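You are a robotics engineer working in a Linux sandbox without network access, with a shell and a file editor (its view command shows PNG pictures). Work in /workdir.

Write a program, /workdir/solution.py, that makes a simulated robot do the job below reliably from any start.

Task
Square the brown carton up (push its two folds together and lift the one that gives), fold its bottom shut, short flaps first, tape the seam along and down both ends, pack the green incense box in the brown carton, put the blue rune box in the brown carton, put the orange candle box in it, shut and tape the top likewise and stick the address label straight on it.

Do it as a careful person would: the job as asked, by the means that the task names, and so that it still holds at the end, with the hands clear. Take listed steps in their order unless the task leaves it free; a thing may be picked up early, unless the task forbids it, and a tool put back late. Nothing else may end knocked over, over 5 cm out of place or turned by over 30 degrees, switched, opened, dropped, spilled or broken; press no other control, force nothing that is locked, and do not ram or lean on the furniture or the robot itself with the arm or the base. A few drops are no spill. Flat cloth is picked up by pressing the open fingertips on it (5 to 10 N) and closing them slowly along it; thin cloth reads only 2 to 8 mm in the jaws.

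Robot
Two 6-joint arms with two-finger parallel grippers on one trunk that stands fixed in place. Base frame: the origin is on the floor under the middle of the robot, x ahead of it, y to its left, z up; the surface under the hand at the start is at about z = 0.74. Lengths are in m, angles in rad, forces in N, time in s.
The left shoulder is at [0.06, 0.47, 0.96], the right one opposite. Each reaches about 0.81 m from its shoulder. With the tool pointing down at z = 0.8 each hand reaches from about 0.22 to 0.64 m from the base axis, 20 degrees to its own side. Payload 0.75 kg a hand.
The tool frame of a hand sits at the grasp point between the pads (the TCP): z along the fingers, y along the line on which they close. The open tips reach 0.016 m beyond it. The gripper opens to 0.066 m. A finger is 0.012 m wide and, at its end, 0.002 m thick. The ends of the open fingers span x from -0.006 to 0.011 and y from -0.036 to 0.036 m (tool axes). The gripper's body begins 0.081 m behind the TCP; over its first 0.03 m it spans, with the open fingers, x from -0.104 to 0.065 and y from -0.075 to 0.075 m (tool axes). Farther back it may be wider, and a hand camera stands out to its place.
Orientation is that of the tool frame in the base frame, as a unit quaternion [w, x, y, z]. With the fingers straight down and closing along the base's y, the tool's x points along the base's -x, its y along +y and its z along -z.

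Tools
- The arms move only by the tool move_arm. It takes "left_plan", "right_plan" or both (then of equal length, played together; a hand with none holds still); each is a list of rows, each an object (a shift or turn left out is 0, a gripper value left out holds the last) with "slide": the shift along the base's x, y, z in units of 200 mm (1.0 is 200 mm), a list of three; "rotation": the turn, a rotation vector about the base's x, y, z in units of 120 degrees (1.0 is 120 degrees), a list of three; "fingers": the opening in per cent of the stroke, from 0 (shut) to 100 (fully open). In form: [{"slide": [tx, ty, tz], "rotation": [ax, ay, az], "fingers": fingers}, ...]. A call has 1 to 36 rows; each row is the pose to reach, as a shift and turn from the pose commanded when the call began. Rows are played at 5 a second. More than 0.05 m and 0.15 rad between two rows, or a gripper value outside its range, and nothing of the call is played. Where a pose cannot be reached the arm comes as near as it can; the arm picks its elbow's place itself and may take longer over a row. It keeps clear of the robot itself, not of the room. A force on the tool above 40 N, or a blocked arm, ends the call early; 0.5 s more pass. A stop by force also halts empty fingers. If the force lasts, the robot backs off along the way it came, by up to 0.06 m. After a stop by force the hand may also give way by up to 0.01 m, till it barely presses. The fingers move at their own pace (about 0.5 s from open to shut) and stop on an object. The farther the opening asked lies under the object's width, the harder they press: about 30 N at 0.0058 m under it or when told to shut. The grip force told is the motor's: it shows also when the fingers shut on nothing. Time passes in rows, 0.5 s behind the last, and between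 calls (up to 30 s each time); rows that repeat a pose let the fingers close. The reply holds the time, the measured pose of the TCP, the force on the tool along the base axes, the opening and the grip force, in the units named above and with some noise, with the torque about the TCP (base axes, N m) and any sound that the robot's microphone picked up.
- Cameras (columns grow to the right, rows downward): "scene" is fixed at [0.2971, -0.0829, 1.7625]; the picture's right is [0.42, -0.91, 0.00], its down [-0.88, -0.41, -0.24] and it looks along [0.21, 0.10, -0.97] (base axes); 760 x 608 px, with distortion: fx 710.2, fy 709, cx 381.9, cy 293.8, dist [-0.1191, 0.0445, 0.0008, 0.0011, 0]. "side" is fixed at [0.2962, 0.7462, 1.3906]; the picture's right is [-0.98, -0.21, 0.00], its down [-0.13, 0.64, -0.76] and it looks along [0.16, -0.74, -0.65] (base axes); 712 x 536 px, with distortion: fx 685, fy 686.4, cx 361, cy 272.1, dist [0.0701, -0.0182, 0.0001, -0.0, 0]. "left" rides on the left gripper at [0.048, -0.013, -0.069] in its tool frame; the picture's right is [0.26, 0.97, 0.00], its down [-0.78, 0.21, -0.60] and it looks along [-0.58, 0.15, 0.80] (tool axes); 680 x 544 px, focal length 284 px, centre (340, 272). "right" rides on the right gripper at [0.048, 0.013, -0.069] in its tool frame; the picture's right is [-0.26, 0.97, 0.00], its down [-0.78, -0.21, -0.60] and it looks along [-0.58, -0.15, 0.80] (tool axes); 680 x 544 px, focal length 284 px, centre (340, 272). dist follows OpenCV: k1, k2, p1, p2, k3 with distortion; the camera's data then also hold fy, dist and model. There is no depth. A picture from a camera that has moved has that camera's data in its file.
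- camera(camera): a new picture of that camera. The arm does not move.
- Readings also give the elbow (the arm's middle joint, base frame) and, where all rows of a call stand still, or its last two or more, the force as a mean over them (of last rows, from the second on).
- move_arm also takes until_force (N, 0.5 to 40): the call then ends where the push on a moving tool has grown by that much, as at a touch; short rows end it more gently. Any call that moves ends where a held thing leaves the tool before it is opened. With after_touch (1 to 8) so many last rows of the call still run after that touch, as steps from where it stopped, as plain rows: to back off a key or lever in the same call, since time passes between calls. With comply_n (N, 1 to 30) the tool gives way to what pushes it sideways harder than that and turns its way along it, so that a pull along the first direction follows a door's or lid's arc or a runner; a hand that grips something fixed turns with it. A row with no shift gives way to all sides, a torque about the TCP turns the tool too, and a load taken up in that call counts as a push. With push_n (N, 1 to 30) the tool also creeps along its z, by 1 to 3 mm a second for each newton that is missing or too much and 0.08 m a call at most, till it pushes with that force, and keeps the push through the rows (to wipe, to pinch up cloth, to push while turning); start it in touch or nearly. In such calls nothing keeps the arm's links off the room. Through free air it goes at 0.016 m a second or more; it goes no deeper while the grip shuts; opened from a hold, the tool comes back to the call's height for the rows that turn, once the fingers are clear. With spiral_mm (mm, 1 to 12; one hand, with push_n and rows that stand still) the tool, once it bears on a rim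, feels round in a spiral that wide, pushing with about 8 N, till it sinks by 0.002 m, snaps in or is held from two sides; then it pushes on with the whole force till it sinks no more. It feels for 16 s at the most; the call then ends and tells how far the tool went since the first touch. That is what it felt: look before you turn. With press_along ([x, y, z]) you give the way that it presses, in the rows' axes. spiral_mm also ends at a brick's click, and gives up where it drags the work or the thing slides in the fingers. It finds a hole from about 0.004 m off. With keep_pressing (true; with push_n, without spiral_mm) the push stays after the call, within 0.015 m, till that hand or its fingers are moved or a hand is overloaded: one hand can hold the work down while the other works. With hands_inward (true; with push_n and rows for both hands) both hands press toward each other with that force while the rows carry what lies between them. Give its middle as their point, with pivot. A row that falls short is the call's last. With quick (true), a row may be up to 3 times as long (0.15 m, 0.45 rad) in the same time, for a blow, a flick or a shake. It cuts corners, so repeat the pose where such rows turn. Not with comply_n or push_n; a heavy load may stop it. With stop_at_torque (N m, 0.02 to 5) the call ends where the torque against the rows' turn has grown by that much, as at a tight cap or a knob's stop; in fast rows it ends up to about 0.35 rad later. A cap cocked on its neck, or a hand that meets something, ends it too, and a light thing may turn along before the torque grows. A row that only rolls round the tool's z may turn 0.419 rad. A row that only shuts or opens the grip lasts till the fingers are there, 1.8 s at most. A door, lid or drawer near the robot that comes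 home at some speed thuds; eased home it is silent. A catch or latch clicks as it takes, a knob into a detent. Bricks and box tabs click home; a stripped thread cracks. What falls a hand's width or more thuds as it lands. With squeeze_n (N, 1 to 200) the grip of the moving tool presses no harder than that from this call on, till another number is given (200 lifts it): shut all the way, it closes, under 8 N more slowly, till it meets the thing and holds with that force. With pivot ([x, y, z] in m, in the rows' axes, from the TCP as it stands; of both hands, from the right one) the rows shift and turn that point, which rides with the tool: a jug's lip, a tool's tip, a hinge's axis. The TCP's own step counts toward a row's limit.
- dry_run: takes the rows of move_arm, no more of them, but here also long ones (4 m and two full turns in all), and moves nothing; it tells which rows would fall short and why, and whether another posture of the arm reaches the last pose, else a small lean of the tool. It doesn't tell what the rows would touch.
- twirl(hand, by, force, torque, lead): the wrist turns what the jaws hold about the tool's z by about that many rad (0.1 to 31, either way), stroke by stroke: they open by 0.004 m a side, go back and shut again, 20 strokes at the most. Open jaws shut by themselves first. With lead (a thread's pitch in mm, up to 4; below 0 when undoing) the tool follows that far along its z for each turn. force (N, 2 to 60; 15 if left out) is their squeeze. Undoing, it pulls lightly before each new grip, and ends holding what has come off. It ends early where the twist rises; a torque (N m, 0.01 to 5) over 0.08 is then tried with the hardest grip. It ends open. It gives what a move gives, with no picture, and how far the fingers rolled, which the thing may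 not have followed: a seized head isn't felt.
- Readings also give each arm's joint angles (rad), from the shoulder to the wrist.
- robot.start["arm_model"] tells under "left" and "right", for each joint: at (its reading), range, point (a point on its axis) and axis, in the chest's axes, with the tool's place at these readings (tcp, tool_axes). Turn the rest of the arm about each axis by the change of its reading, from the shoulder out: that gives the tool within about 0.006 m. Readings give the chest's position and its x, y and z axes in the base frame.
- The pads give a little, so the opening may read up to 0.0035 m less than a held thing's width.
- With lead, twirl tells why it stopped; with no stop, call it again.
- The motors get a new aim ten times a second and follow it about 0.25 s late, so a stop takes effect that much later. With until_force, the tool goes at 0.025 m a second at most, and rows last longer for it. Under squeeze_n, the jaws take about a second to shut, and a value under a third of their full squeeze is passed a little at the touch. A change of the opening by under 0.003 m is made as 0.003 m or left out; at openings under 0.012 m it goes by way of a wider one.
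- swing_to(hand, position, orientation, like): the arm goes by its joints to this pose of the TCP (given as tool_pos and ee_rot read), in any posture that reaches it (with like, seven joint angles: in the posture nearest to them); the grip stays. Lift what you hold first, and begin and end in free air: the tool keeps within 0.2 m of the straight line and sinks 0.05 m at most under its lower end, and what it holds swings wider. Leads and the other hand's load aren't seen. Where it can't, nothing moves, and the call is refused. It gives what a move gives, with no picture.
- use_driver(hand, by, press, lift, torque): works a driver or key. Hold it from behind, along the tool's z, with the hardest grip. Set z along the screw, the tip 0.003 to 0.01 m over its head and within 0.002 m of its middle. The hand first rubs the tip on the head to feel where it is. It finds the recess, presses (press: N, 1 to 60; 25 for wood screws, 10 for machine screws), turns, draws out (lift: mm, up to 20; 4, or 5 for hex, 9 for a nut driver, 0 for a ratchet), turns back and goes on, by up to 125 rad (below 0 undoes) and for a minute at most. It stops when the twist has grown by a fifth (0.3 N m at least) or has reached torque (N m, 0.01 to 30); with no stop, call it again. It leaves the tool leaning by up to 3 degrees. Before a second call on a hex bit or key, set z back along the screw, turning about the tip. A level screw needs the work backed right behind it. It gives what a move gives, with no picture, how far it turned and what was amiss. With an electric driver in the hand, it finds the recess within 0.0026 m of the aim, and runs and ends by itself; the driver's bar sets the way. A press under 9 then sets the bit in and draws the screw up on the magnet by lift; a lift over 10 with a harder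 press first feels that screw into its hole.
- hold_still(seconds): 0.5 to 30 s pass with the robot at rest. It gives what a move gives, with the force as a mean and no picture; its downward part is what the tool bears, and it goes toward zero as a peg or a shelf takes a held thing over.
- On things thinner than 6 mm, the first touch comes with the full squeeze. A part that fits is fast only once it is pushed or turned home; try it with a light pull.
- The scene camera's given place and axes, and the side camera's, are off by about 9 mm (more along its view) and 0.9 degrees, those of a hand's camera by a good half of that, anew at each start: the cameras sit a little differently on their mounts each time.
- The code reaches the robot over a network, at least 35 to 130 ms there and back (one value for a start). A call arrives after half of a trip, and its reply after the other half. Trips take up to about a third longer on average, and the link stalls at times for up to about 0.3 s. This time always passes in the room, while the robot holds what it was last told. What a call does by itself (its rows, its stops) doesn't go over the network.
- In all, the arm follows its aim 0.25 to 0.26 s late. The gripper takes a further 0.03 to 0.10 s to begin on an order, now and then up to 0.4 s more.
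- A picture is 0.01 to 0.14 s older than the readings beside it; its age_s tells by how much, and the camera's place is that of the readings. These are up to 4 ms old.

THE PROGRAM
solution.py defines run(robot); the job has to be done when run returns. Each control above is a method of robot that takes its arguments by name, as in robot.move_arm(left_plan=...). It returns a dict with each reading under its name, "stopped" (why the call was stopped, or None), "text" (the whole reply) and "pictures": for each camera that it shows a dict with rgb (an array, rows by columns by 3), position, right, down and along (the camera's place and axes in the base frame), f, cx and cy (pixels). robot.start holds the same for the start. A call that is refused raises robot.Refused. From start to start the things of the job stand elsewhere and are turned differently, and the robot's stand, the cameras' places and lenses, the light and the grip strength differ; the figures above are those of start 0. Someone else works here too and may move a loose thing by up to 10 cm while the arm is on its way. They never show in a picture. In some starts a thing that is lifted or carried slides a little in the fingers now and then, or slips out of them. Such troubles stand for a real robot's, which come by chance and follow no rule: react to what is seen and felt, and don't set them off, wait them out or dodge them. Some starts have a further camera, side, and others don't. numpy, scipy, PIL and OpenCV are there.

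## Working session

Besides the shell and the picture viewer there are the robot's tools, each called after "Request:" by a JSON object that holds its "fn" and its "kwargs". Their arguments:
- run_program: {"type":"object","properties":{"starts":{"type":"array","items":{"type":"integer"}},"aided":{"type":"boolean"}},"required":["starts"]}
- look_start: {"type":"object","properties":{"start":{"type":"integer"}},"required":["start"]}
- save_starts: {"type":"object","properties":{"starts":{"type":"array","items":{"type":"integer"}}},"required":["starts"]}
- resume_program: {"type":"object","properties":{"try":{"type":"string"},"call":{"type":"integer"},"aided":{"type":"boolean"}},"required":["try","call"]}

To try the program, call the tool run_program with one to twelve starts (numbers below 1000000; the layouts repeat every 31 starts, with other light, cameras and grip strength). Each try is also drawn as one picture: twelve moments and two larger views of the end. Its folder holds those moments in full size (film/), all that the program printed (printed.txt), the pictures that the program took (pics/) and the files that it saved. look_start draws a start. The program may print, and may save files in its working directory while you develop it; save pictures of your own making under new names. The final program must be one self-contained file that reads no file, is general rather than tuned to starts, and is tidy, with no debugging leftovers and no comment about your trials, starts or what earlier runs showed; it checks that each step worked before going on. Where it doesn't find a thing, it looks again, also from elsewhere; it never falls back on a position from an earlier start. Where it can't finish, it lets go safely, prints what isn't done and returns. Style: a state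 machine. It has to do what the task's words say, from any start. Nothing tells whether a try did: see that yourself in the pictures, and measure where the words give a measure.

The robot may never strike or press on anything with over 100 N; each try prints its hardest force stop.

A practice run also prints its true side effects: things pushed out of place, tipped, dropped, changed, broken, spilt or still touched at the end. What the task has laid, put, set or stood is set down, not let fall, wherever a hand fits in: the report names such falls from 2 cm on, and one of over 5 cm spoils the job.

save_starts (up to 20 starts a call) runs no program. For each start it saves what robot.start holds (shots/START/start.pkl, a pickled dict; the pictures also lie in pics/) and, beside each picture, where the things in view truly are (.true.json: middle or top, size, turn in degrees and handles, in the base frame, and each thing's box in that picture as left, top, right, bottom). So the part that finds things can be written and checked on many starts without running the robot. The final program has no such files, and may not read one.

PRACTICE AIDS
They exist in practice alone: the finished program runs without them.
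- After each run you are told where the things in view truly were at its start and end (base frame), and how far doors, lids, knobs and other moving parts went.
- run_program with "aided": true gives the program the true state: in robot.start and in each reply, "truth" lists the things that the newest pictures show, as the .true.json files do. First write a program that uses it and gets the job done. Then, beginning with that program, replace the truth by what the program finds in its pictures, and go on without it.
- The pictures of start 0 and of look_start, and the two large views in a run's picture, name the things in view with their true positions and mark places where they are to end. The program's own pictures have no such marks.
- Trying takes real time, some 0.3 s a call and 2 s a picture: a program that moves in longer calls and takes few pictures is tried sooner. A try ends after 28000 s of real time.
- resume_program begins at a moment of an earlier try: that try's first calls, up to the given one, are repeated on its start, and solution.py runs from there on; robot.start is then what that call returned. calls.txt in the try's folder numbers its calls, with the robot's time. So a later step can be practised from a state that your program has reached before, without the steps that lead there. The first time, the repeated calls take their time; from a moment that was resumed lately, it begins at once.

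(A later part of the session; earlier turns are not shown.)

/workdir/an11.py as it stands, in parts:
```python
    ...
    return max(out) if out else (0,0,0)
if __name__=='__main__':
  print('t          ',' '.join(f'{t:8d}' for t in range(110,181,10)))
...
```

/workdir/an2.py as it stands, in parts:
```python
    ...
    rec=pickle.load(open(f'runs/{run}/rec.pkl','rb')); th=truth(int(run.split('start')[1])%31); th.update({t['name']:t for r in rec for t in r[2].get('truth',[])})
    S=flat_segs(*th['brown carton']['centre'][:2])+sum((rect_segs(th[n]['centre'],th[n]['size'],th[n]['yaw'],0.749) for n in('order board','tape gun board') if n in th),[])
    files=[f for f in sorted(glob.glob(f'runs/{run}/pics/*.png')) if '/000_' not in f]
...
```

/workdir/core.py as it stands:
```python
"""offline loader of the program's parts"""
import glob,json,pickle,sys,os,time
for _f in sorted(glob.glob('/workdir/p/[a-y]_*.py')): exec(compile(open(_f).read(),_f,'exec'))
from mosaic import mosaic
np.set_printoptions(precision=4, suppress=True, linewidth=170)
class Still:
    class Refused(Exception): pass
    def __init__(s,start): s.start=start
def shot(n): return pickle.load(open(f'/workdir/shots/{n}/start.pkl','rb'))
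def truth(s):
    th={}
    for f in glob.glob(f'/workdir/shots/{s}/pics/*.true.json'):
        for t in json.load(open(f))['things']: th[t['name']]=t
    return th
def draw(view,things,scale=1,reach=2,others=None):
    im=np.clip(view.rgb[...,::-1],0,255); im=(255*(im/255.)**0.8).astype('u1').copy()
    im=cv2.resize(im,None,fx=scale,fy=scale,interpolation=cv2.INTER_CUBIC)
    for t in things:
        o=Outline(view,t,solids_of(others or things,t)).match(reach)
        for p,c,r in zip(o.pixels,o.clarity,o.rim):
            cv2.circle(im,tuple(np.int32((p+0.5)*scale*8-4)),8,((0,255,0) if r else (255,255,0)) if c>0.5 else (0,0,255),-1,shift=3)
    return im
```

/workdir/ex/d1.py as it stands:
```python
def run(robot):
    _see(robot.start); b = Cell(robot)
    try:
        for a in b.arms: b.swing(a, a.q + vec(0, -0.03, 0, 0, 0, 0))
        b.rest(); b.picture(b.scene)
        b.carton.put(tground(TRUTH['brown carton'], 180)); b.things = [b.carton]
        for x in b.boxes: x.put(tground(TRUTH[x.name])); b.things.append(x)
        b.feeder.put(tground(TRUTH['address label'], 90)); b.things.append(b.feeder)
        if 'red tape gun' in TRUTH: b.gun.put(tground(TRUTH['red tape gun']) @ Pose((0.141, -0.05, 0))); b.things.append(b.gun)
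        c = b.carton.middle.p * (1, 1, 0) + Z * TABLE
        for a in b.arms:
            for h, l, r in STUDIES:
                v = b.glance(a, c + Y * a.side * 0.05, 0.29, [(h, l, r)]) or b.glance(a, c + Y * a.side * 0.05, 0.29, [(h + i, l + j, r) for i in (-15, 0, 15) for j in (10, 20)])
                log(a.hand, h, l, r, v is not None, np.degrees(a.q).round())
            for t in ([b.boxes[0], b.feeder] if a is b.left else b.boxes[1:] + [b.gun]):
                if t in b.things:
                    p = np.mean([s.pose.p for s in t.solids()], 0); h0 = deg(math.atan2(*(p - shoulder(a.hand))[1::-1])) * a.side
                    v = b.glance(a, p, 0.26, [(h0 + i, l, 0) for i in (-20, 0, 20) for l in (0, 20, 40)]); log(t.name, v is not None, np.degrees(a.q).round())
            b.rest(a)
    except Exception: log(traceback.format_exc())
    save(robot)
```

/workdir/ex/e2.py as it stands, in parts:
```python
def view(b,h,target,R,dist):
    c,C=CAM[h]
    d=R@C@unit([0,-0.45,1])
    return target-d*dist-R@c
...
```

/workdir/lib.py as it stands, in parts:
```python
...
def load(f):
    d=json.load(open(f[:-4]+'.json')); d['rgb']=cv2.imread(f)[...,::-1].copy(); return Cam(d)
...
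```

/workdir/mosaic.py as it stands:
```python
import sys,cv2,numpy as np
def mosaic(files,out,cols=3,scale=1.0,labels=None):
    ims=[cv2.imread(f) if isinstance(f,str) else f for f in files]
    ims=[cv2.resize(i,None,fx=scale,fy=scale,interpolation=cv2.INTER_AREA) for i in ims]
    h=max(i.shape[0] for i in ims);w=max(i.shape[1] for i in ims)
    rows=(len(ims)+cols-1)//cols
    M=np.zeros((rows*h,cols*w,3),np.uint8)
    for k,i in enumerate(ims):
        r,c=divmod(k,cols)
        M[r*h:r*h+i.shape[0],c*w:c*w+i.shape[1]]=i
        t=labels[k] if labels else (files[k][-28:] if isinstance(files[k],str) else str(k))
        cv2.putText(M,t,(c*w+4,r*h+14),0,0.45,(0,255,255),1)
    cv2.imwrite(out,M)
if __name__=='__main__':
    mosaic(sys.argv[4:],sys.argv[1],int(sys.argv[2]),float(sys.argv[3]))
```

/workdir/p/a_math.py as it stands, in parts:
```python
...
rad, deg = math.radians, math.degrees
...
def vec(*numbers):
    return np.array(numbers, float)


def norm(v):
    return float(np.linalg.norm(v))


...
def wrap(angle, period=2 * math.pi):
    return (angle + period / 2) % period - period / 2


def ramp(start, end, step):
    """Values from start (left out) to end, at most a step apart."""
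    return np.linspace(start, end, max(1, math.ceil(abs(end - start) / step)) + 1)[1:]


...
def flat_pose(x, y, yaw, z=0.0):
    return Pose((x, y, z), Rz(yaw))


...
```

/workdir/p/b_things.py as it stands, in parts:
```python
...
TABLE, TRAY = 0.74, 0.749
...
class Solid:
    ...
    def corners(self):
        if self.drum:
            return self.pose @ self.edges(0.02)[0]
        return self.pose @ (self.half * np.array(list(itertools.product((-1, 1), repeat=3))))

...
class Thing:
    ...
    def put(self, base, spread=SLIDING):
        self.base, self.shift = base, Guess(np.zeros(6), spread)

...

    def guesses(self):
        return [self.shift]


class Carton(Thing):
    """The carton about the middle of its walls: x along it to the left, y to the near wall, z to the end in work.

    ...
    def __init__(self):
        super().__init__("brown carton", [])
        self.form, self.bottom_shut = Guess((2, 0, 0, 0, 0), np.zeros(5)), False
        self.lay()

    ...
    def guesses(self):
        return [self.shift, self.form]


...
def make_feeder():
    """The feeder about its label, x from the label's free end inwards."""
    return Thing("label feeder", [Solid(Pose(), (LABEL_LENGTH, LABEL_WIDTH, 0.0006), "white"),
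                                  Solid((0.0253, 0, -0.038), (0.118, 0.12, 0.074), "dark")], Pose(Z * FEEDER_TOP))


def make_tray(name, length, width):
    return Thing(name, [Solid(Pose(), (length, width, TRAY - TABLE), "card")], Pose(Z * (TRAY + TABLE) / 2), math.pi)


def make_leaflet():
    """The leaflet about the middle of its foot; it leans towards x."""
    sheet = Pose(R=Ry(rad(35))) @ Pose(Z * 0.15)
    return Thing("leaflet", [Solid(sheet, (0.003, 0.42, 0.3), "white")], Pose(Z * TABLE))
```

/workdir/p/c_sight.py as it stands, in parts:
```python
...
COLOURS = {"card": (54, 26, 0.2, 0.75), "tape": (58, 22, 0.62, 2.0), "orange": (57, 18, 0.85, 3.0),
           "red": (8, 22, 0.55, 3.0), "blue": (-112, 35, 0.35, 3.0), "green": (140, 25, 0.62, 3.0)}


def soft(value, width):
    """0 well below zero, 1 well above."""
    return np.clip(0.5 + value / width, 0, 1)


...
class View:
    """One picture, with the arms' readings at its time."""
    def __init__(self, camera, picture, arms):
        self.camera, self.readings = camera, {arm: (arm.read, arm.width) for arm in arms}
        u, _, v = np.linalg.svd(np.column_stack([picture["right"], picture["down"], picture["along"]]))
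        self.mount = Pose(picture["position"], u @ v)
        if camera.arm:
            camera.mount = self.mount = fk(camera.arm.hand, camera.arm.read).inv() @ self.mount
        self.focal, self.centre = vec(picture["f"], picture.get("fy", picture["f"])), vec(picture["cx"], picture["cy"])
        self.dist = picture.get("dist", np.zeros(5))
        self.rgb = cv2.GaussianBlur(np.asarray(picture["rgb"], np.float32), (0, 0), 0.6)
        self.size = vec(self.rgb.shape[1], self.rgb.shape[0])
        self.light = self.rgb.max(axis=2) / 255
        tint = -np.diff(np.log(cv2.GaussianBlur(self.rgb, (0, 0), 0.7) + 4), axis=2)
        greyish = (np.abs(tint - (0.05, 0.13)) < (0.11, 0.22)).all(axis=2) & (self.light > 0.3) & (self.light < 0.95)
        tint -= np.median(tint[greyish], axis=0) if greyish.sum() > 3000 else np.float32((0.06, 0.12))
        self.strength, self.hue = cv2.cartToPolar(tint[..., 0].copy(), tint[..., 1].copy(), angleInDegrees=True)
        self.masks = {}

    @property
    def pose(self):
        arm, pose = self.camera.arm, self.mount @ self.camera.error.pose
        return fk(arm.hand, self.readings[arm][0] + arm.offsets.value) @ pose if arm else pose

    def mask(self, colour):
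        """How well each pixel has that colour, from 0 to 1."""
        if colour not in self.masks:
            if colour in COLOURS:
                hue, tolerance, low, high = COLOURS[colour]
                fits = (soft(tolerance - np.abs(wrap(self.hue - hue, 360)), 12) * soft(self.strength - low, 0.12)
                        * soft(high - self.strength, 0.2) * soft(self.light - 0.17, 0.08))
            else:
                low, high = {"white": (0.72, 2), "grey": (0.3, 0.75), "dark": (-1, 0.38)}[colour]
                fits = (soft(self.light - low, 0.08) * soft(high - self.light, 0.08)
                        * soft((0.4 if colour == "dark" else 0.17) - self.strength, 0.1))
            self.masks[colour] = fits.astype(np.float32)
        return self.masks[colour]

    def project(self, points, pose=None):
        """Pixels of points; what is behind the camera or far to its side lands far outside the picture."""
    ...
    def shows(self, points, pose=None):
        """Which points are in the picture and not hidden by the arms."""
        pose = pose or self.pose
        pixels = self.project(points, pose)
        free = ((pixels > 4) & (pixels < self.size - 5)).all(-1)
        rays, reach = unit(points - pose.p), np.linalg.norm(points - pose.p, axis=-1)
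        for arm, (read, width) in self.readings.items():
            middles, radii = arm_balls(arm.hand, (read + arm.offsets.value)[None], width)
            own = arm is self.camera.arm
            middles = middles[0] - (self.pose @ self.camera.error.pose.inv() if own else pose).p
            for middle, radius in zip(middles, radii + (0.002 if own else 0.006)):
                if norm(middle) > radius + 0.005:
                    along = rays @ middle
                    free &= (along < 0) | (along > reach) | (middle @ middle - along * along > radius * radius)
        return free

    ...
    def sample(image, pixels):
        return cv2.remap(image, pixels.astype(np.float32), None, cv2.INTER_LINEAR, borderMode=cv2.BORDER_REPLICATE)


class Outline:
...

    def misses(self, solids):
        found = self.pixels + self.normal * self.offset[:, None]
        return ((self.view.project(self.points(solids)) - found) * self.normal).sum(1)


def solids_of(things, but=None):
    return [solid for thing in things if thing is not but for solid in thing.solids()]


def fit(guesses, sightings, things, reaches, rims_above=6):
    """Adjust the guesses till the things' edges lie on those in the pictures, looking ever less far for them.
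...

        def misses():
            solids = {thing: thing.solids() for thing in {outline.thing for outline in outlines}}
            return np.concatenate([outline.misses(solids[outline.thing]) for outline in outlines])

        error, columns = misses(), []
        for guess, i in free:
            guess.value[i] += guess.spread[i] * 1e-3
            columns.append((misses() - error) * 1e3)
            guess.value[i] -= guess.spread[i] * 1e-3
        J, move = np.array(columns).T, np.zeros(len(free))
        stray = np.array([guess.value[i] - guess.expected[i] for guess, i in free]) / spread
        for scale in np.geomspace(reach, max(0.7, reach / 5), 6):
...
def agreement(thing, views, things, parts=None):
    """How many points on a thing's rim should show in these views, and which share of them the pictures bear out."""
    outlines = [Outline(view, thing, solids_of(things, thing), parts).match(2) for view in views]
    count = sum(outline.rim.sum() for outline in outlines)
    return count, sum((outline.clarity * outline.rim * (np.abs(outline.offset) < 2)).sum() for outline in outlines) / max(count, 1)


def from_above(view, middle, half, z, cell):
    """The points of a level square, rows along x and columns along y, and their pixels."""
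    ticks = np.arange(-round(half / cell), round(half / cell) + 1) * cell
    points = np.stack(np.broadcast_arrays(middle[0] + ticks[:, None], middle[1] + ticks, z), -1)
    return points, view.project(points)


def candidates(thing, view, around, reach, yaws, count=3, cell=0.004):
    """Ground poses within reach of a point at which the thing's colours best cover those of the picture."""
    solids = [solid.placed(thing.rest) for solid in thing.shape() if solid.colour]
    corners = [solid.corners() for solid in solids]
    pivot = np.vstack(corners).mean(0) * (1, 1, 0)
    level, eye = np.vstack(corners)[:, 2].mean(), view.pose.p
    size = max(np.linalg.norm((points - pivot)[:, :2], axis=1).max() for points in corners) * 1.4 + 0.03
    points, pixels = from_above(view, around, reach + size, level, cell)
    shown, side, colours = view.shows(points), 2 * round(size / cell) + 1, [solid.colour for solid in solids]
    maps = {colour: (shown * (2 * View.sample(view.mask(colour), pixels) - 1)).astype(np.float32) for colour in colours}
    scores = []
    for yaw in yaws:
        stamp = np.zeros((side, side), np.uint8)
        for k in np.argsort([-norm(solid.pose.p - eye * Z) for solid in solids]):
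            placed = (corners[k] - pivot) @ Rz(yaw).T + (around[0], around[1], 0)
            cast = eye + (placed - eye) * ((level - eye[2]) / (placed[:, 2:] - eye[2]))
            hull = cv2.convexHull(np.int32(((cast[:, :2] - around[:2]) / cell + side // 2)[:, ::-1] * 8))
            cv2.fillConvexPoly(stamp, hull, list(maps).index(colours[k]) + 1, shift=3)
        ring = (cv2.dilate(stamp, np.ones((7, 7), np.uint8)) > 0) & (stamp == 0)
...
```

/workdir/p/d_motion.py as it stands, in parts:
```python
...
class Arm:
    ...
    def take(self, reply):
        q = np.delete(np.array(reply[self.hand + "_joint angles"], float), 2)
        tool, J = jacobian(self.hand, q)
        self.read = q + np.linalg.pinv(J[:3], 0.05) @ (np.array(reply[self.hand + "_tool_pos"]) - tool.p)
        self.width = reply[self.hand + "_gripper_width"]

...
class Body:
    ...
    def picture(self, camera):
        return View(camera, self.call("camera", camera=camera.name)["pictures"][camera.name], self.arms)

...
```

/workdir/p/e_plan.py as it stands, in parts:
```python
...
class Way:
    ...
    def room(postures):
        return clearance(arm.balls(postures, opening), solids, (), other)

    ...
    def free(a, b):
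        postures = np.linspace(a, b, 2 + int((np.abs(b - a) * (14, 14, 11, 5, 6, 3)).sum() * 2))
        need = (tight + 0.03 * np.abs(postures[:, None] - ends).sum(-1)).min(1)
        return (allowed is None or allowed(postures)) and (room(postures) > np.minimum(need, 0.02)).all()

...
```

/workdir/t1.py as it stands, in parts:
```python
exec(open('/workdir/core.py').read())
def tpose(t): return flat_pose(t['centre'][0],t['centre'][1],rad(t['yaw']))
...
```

View /workdir/v/m.png

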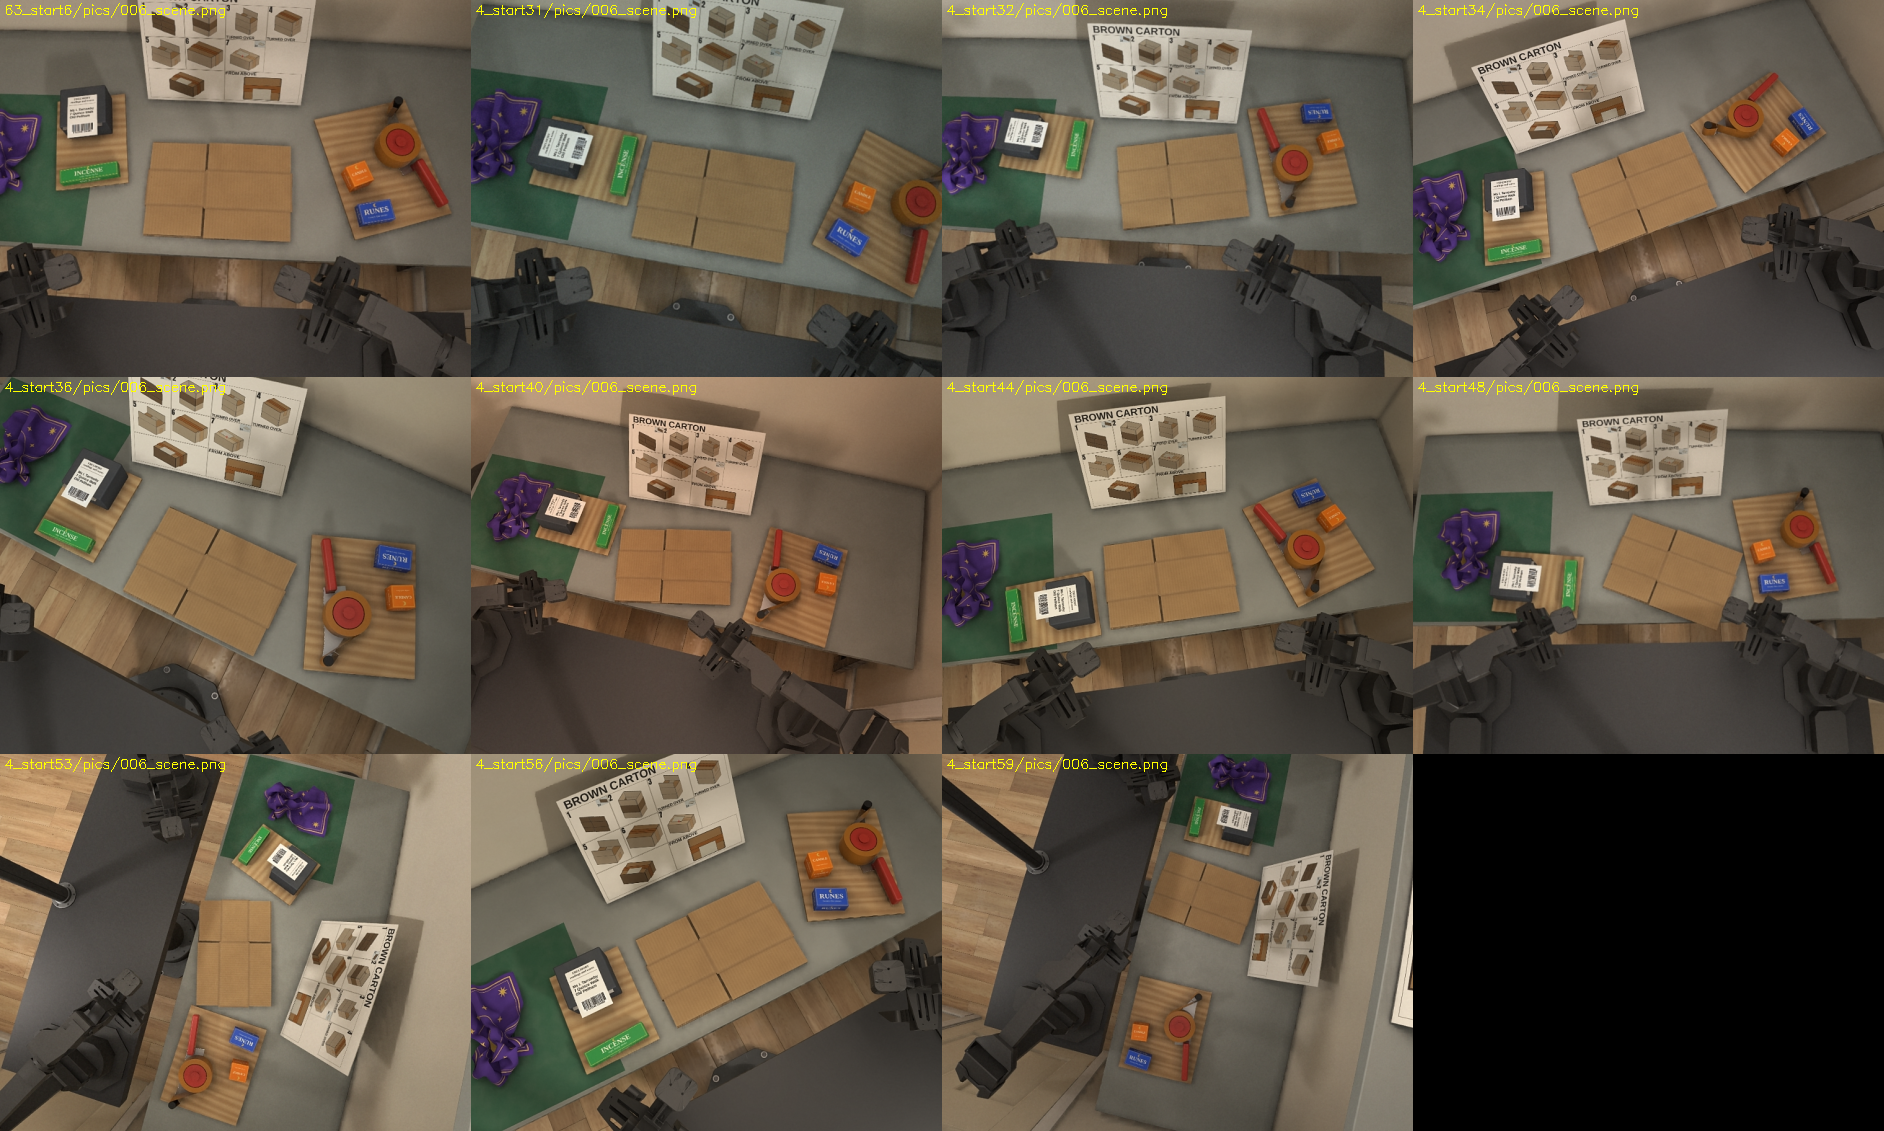

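```bash
cd /workdir; cat >> core.py <<'E'
def pic(f):
    d=json.load(open(f[:-4]+'.json')); d['rgb']=cv2.imread(f)[...,::-1].copy()
    for k in('position','right','down','along','dist'):
        if k in d: d[k]=np.array(d[k],float)
    return d
def replay(d,cls=None,upto=10**9):
    start,rec=pickle.load(open(d+'/rec.pkl','rb'))[:2]; start=dict(start,pictures={c:pic(f'{d}/pics/000_{c}.png') for c in('left','right','scene')})
    b=(cls or Cell)(Still(start)); views=[]; T={t['name']:t for t in start.get('truth',[])}
    for i,(name,cam,r) in enumerate(rec[:upto]):
        if 'left_tool_pos' in r:
            for a in b.arms: a.take(r)
        if name=='camera':
            views.append(View({'scene':b.scene,'left':b.left.camera,'right':b.right.camera}[cam],pic(f'{d}/pics/{i+2:03d}_{cam}.png'),b.arms)); views[-1].call=i+1; views[-1].truth={t['name']:t for t in r.get('truth',[])}
        for t in r.get('truth',[]): T.setdefault(t['name'],t)
    return b,views,T
def tground(t,turn=0): return flat_pose(t['centre'][0],t['centre'][1],rad(t['yaw']+turn))
DATA=['runs/063_start6']+sorted(glob.glob('runs/064_*'))
E
python3 - <<'E'
exec(open('/workdir/core.py').read())
print(truth(17)['brown carton'], json.load(open('runs/063_start6/pics/006_scene.json')).keys())
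ims=[]
for d in DATA:
    b,V,T=replay(d,upto=5); v=V[0]
    pts,px=from_above(v,(0.55,-0.05),0.7,TABLE,0.005); pts=pts[50:210]; px=px[50:210]; sh=v.shows(pts)
    im=np.dstack([View.sample(v.mask(c),px) for c in('white','grey','card')])*sh[...,None]
    im=(im*255).astype('u1'); rgb=View.sample(v.rgb,px)[...,::-1].astype('u1')
    ims.append(np.vstack([rgb[::-1,::-1],im[::-1,::-1]]))
mosaic(ims,'v/m.png',6,1.0,[d[-4:] for d in DATA])
E
```

```text
Traceback (most recent call last):
  File "<stdin>", line 2, in <module>
KeyError: 'brown carton'
```

View /workdir/v/m.png

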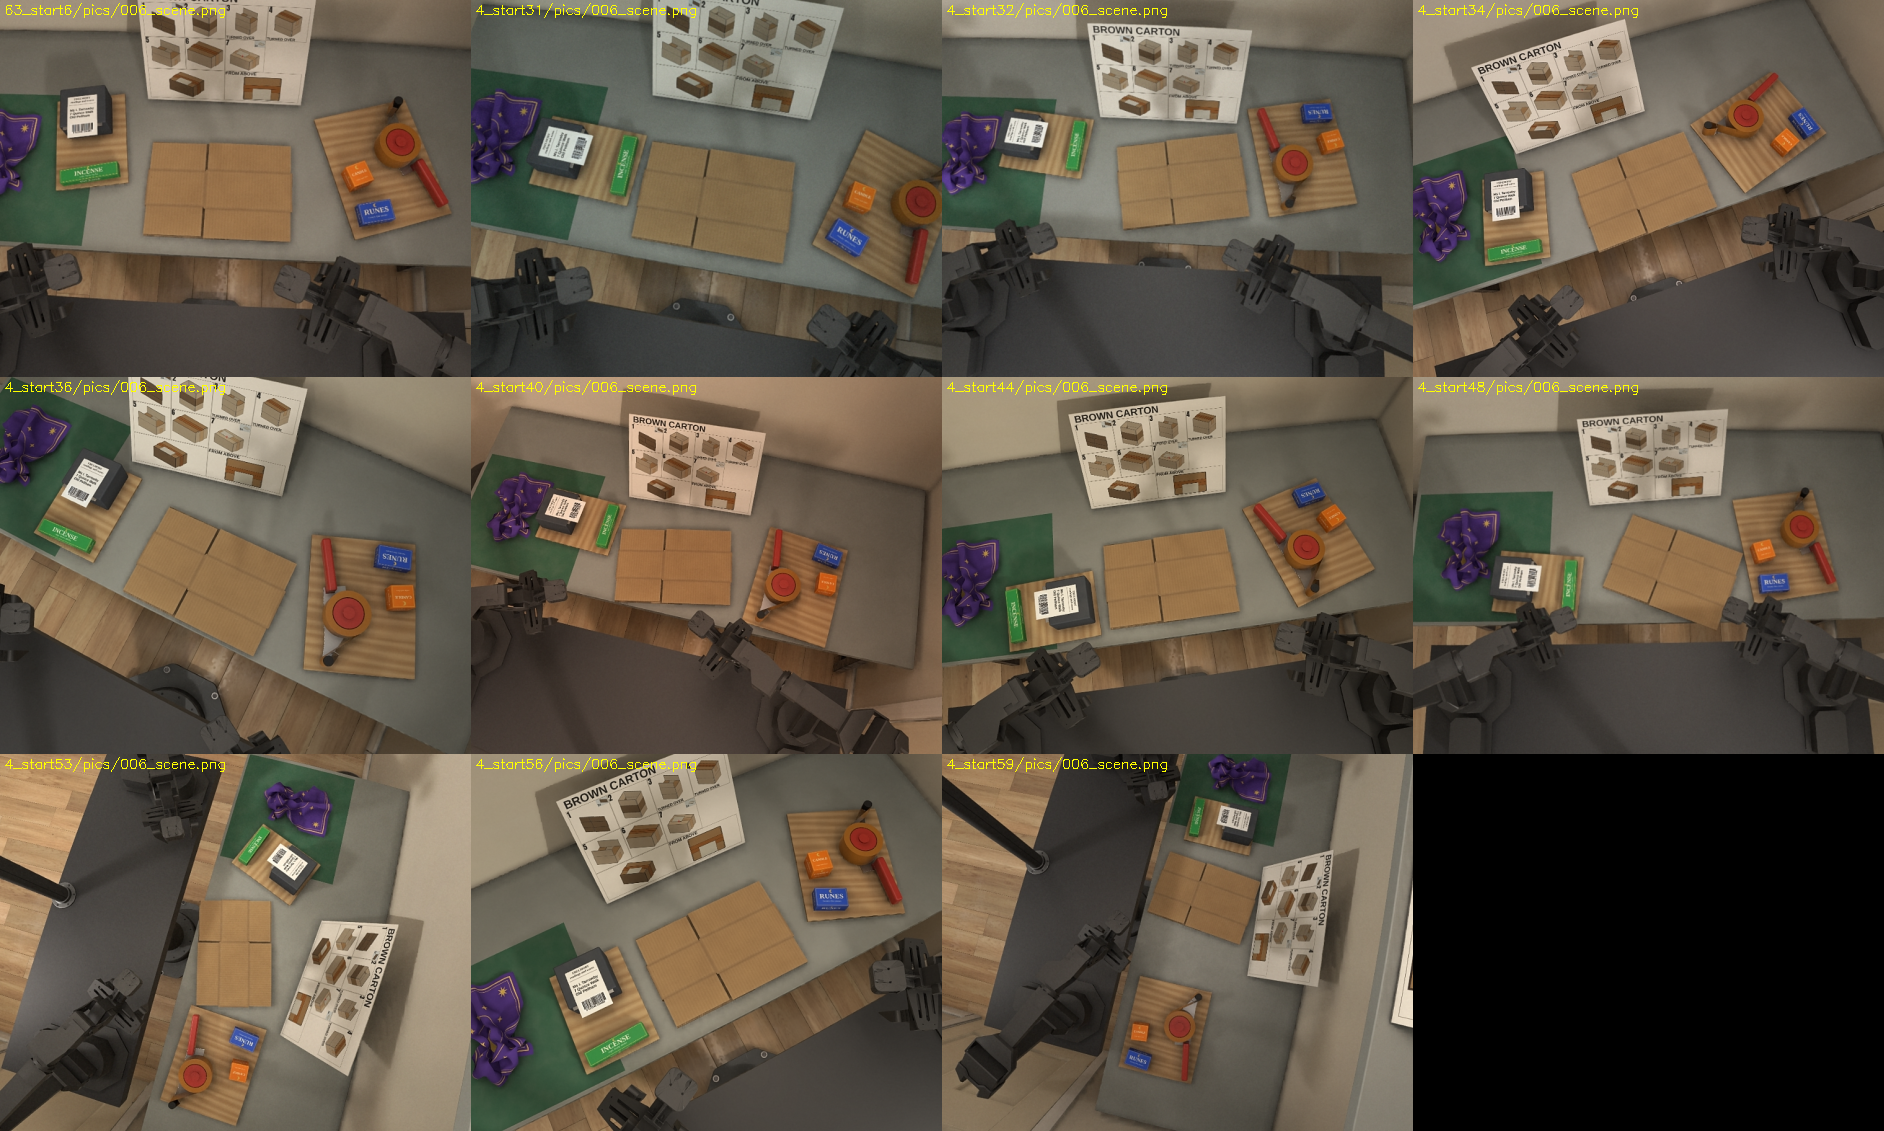

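```bash
cd /workdir; python3 - <<'E'
exec(open('/workdir/core.py').read())
print({k:t.get('centre') for k,t in truth(17).items() if 'wall' in k}, json.load(open('runs/063_start6/pics/006_scene.json')).keys())
ims=[]
for d in DATA:
    b,V,T=replay(d,upto=5); v=V[0]
    pts,px=from_above(v,(0.55,-0.05),0.7,TABLE,0.005); pts=pts[50:210]; px=px[50:210]; sh=v.shows(pts)
    im=np.dstack([View.sample(v.mask(c),px) for c in('white','grey','card')])*sh[...,None]
    im=(im*255).astype('u1'); rgb=View.sample(v.rgb,px)[...,::-1].astype('u1')
    ims.append(np.vstack([rgb[::-1,::-1],im[::-1,::-1]]))
mosaic(ims,'v/m2.png',6,1.0,[d[-4:] for d in DATA])
E
```

```text
{'brown carton left wall': [0.445, 0.017, 0.748], 'brown carton back wall': [0.375, -0.155, 0.751], 'brown carton right wall': [0.362, -0.187, 0.744]} dict_keys(['position', 'right', 'down', 'along', 'f', 'cx', 'cy', 'fy', 'dist', 'model', 'age_s'])
```

View /workdir/v/m2.png

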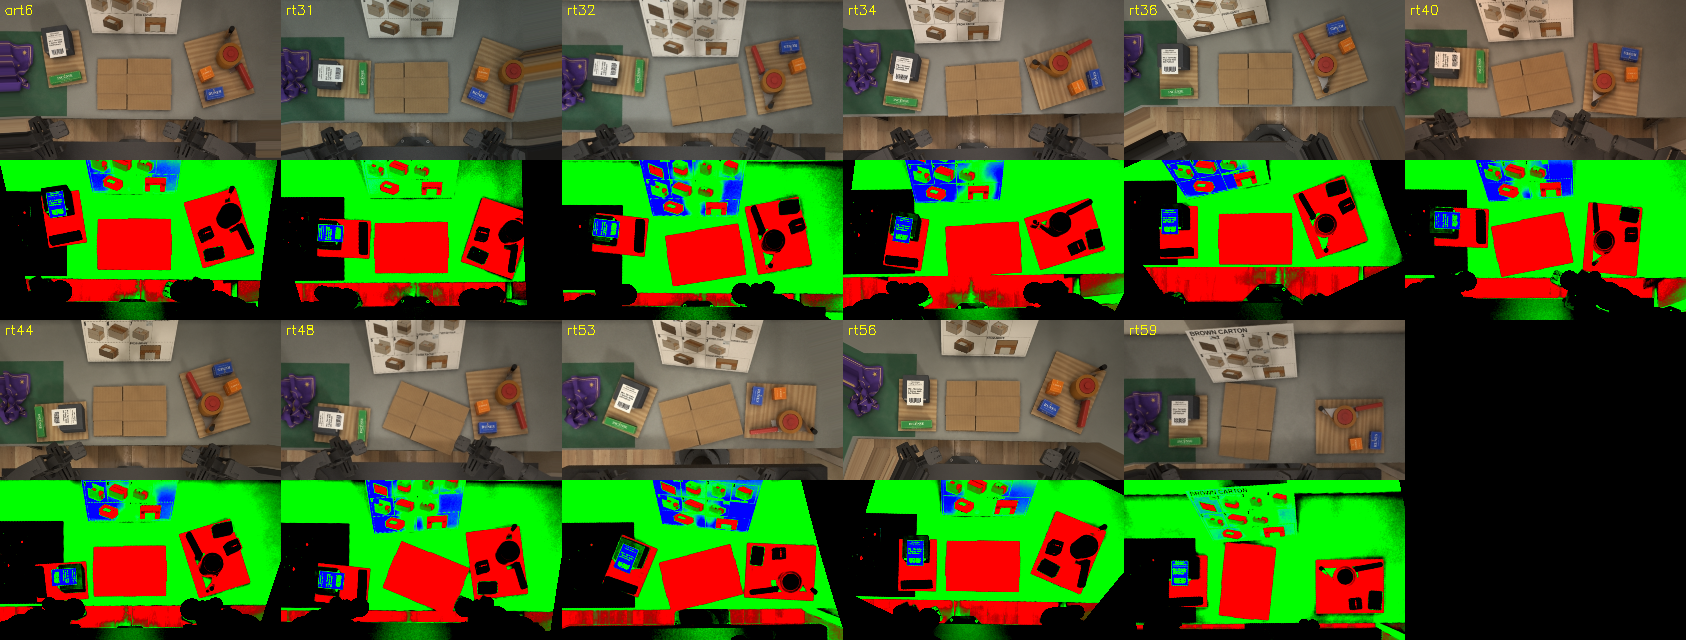

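```bash
cd /workdir; python3 - <<'E'
s=open('p/c_sight.py').read()
s=s.replace('''        tint -= np.median(tint[greyish], axis=0) if greyish.sum() > 3000 else np.float32((0.06, 0.12))
''','''        plenty = greyish.sum() > 3000
        tint -= np.median(tint[greyish], axis=0) if plenty else np.float32((0.06, 0.12))
        self.light /= np.percentile(self.light[greyish], 40) if plenty else 0.5
''')
s=s.replace('''soft(self.light - 0.17, 0.08))''','''soft(self.light - 0.34, 0.16))''')
s=s.replace('''{"white": (0.72, 2), "grey": (0.3, 0.75), "dark": (-1, 0.38)}[colour]
                fits = (soft(self.light - low, 0.08) * soft(high - self.light, 0.08)''','''SHADES[colour]
                fits = (soft(self.light - low, 0.14) * soft(high - self.light, 0.14)''')
s=s.replace('''"green": (140, 25, 0.62, 3.0)}
''','''"green": (140, 25, 0.62, 3.0)}
SHADES = {"white": (1.26, 9), "grey": (0.65, 1.45), "dark": (-1, 0.76)}        # lightness against the table's
''')
s=s.replace('''    @property
    def pose(self):
        arm, pose''','''    def guesses(self):
        return [self.camera.error] + ([self.camera.arm.offsets] if self.camera.arm else [])

    @property
    def pose(self):
        arm, pose''')
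s=s.replace('''            for middle, radius in zip(middles, radii + (0.002 if own else 0.006)):
                if norm(middle) > radius + 0.005:
                    along = rays @ middle
                    free &= (along < 0) | (along > reach) | (middle @ middle - along * along > radius * radius)
''','''            room = (middles ** 2).sum(1) - (radii + (0.002 if own else 0.006)) ** 2
            along = rays[free] @ middles[room > 2e-4].T
            free[free] = ((along < np.sqrt(room[room > 2e-4])) | (along > reach[free][:, None])).all(1)
''')
s=s.replace('''        def misses():
            solids = {thing: thing.solids() for thing in {outline.thing for outline in outlines}}
            return np.concatenate([outline.misses(solids[outline.thing]) for outline in outlines])

        error, columns = misses(), []
        for guess, i in free:
            guess.value[i] += guess.spread[i] * 1e-3
            columns.append((misses() - error) * 1e3)
            guess.value[i] -= guess.spread[i] * 1e-3
        J, move = np.array(columns).T, np.zeros(len(free))
''','''        points = [outline.points(outline.thing.solids()) for outline in outlines]
        errors, columns = [outline.misses(p) for outline, p in zip(outlines, points)], []
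        for guess, i in free:
            guess.value[i] += guess.spread[i] * 1e-3
            moved = {o.thing: o.thing.solids() for o in outlines if guess in o.thing.guesses()}
            columns.append(np.concatenate([o.misses(o.points(moved[o.thing])) if o.thing in moved else
                                           o.misses(p) if guess in o.view.guesses() else error
                                           for o, p, error in zip(outlines, points, errors)]))
            guess.value[i] -= guess.spread[i] * 1e-3
        error, move = np.concatenate(errors), np.zeros(len(free))
        J = (np.array(columns) - error).T * 1e3
''')
s=s.replace('''            moved = {o.thing: o.thing.solids() for o in outlines if guess in o.thing.guesses()}
''','''            moved = {thing: thing.solids() for thing in {o.thing for o in outlines} if guess in thing.guesses()}
''')
s=s.replace('''    def misses(self, solids):
        found = self.pixels + self.normal * self.offset[:, None]
        return ((self.view.project(self.points(solids)) - found) * self.normal).sum(1)
''','''    def misses(self, points):
        return ((self.view.project(points) - self.pixels) * self.normal).sum(1) - self.offset
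''')
s=s.replace('''def candidates(thing, view, around, reach, yaws, count=3, cell=0.004):
    """Ground poses within reach of a point at which the thing's colours best cover those of the picture."""''','''def table_edge(view, cell=0.005):
    """How far ahead of the robot the grey of the table begins."""
    points, pixels = from_above(view, (0.3, 0), 0.6, TABLE, cell)
    grey, shown = View.sample(view.mask("grey"), pixels), view.shows(points)
    rise = ((grey[4:] - grey[:-4]) * shown[4:] * shown[:-4]).sum(1)
    ahead = points[2:-2, 0, 0]
    return ahead[np.argmax(np.convolve(rise, np.ones(3), "same") * (ahead > 0.17) * (ahead < 0.43))]


def candidates(thing, view, around, reach, yaws, others, edge, count=3, cell=0.004):
    """Ground poses within reach of a point at which the thing's colours best cover those of the picture.

    What other solids cover, or lies off the table's edge, counts neither way.
    """''')
s=s.replace('''    shown, side, colours = view.shows(points), 2 * round(size / cell) + 1, [solid.colour for solid in solids]
    maps = {colour: (shown * (2 * View.sample(view.mask(colour), pixels) - 1)).astype(np.float32) for colour in colours}
''','''    free = np.ones(view.light.shape, np.uint8)
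    for solid in others:
        cv2.fillConvexPoly(free, cv2.convexHull(np.int32(view.project(solid.corners()))), 0)
    on_table = points[..., 0] + (points[..., 0] - eye[0]) * (level - TABLE) / (eye[2] - level) > edge
    shown = view.shows(points) * on_table * View.sample(free, pixels)
    side, colours = 2 * round(size / cell) + 1, [solid.colour for solid in solids]
    maps = {colour: (shown * (2 * View.sample(view.mask(colour), pixels) - 1)).astype(np.float32) for colour in colours}
''')
open('p/c_sight.py','w').write(s)
E
cat > t1.py <<'E'
exec(open('/workdir/core.py').read())
def search(thing,view,around,reach,things,edge,yaws,count=3):
    best=None
    for score,ground in candidates(thing,view,around,reach,yaws,solids_of(things,thing),edge,count):
        thing.put(ground); fit([thing.shift],[(view,thing)],things,(8,5,3,2))
        c,share=agreement(thing,[view],things)
        if best is None or score+share>best[0]: best=(score+share,thing.ground,score,share,c)
    thing.put(best[1]); return best
def turns(th,n): return ramp(0,th.symmetry,th.symmetry/n)
def identify(b,v,T):
    things=b.things; s=''; b.edge=table_edge(v); s+='%.3f'%b.edge
    b.trays=[make_tray('left tray',0.19,0.26),make_tray('right tray',0.27,0.34)]; b.leaflet=make_leaflet()
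    def go(th,around,reach,yaws):
        r=search(th,v,vec(*around),reach,things,b.edge,yaws); things.append(th)
        t=T.get({'label feeder':'address label','left tray':'order board','right tray':'tape gun board'}.get(th.name,th.name))
        s=f'| {th.name[:2]} {r[2]:.2f} {r[3]:.2f} '
        if t: 
            g=tground(t,{'brown carton':180,'label feeder':90}.get(th.name,0))
            s+=f"{(th.ground.p[0]-g.p[0])*1e3:.0f},{(th.ground.p[1]-g.p[1])*1e3:.0f},{deg(wrap(th.ground.yaw-g.yaw,th.symmetry)):.0f}"
        return s
    s+=go(b.leaflet,(0.8,0),0.25,np.radians(np.arange(-36,37,6)))
    for x in b.boxes: s+=go(x,(0.5,0),0.7,turns(x,18))
    s+=go(b.feeder,(0.5,0),0.7,turns(b.feeder,36)); s+=go(b.gun,(0.5,0),0.7,turns(b.gun,48))
    for tr,on in zip(b.trays,([b.boxes[0],b.feeder],b.boxes[1:]+[b.gun])): s+=go(tr,np.mean([x.pose.p for x in solids_of(on)],0),0.12,turns(tr,24))
    s+=go(b.carton,(0.45,0),0.25,turns(b.carton,48))
    return s
if __name__=='__main__':
  ims=[]
  for d in DATA:
    t0=time.process_time(); b,V,T=replay(d,upto=5); v=V[0]
    print(d[-2:],identify(b,v,T),'%.1fs'%(time.process_time()-t0)); ims.append(draw(v,b.things))
  mosaic(ims,'v/m.png',4,0.62,[d[-4:] for d in DATA])
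E
python3 t1.py
```

```text
t6 0.300| le 0.39 0.46 | gr 0.65 0.91 11,21,-0| bl 0.67 0.95 4,23,0| or 0.56 0.91 4,21,0| la 0.70 0.88 12,20,0| ta 0.54 0.83 | le 0.53 1.00 12,22,0| ri 0.67 0.84 | br 0.95 1.00 9,21,-0 3.8s
31 0.285| le 0.38 0.68 | gr 0.61 1.00 -10,-9,0| bl 0.77 0.95 -7,-8,0| or 0.68 0.89 -7,-8,-0| la 0.75 0.84 -10,-10,0| ta 0.43 0.80 | le 0.52 0.99 -11,-9,0| ri 0.57 0.92 | br 0.94 1.00 -9,-10,0 3.6s
32 0.230| le 0.39 0.85 | gr 0.60 1.00 -6,2,-0| bl 0.80 1.00 -8,-8,0| or 0.61 1.00 -9,-9,-89| la 0.74 0.83 -4,6,-0| ta 0.64 0.88 | le 0.54 0.99 | ri 0.59 0.95 -11,-8,0| br 0.92 0.86 -8,-0,-1 3.7s
34 0.315| le 0.55 0.72 | gr 0.56 1.00 -26,-3,1| bl 0.72 1.00 -13,-3,1| or 0.60 1.00 -14,-5,1| la 0.69 0.90 -23,-1,1| ta 0.49 0.74 | le 0.51 0.98 -25,-1,1| ri 0.66 0.96 -15,-4,0| br 0.79 0.99 -20,-4,0 3.8s
36 0.360| le 0.52 0.57 | gr 0.62 0.98 18,-10,0| bl 0.83 1.00 24,-10,0| or 0.64 0.98 22,-10,-89| la 0.73 0.90 17,-8,1| ta 0.59 0.77 | le 0.50 0.66 18,-9,0| ri 0.66 0.98 | br 0.94 1.00 20,-9,-0 3.7s
40 0.305| le 0.51 0.74 | gr 0.70 1.00 19,43,0| bl 0.81 1.00 16,39,-1| or 0.68 0.95 16,38,-1| la 0.73 0.83 20,47,0| ta 0.47 0.90 | le 0.52 0.96 | ri 0.65 0.93 17,39,-0| br 0.85 0.99 20,41,-1 4.0s
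44 0.270| le 0.55 0.71 | gr 0.66 0.94 -26,-12,0| bl 0.78 0.98 -26,1,1| or 0.62 0.99 -24,1,-87| la 0.66 0.90 -25,-9,1| ta 0.53 0.82 | le 0.40 0.77 -29,-9,1| ri 0.62 0.61 | br 0.92 0.82 -22,-155,-179 3.9s
48 0.245| le 0.52 0.73 | gr 0.42 1.00 3,15,-1| bl 0.70 0.88 -1,12,-0| or 0.58 1.00 0,12,90| la 0.70 0.88 5,16,-1| ta 0.63 0.94 | le 0.41 1.00 4,16,-1| ri 0.64 0.98 | br 0.89 0.95 -55,-126,-180 4.0s
53 0.250| le 0.47 0.08 | gr 0.70 0.93 5,-6,1| bl 0.85 0.85 12,-15,0| or 0.66 0.99 13,-16,-89| la 0.69 0.91 7,-5,1| ta 0.75 0.90 | le 0.51 0.90 8,-6,1| ri 0.63 0.99 13,-16,0| br 0.92 0.91 9,-13,0 4.1s
56 0.295| le 0.44 0.75 | gr 0.52 0.98 6,-6,-1| bl 0.86 0.98 -5,-3,-1| or 0.75 0.98 -7,-3,-1| la 0.73 0.89 5,-8,-1| ta 0.60 0.89 | le 0.54 1.00 6,-6,-1| ri 0.66 0.74 | br 0.94 1.00 1,-5,-1 3.6s
59 0.180| le 0.37 0.74 | gr 0.54 0.99 -18,-0,1| bl 0.83 0.98 -11,2,1| or 0.56 0.98 -12,1,89| la 0.68 0.89 -18,-1,0| ta 0.40 0.94 | le 0.49 0.80 -18,0,1| ri 0.69 0.99 -14,1,1| br 0.88 1.00 -16,0,-0 4.0s
```

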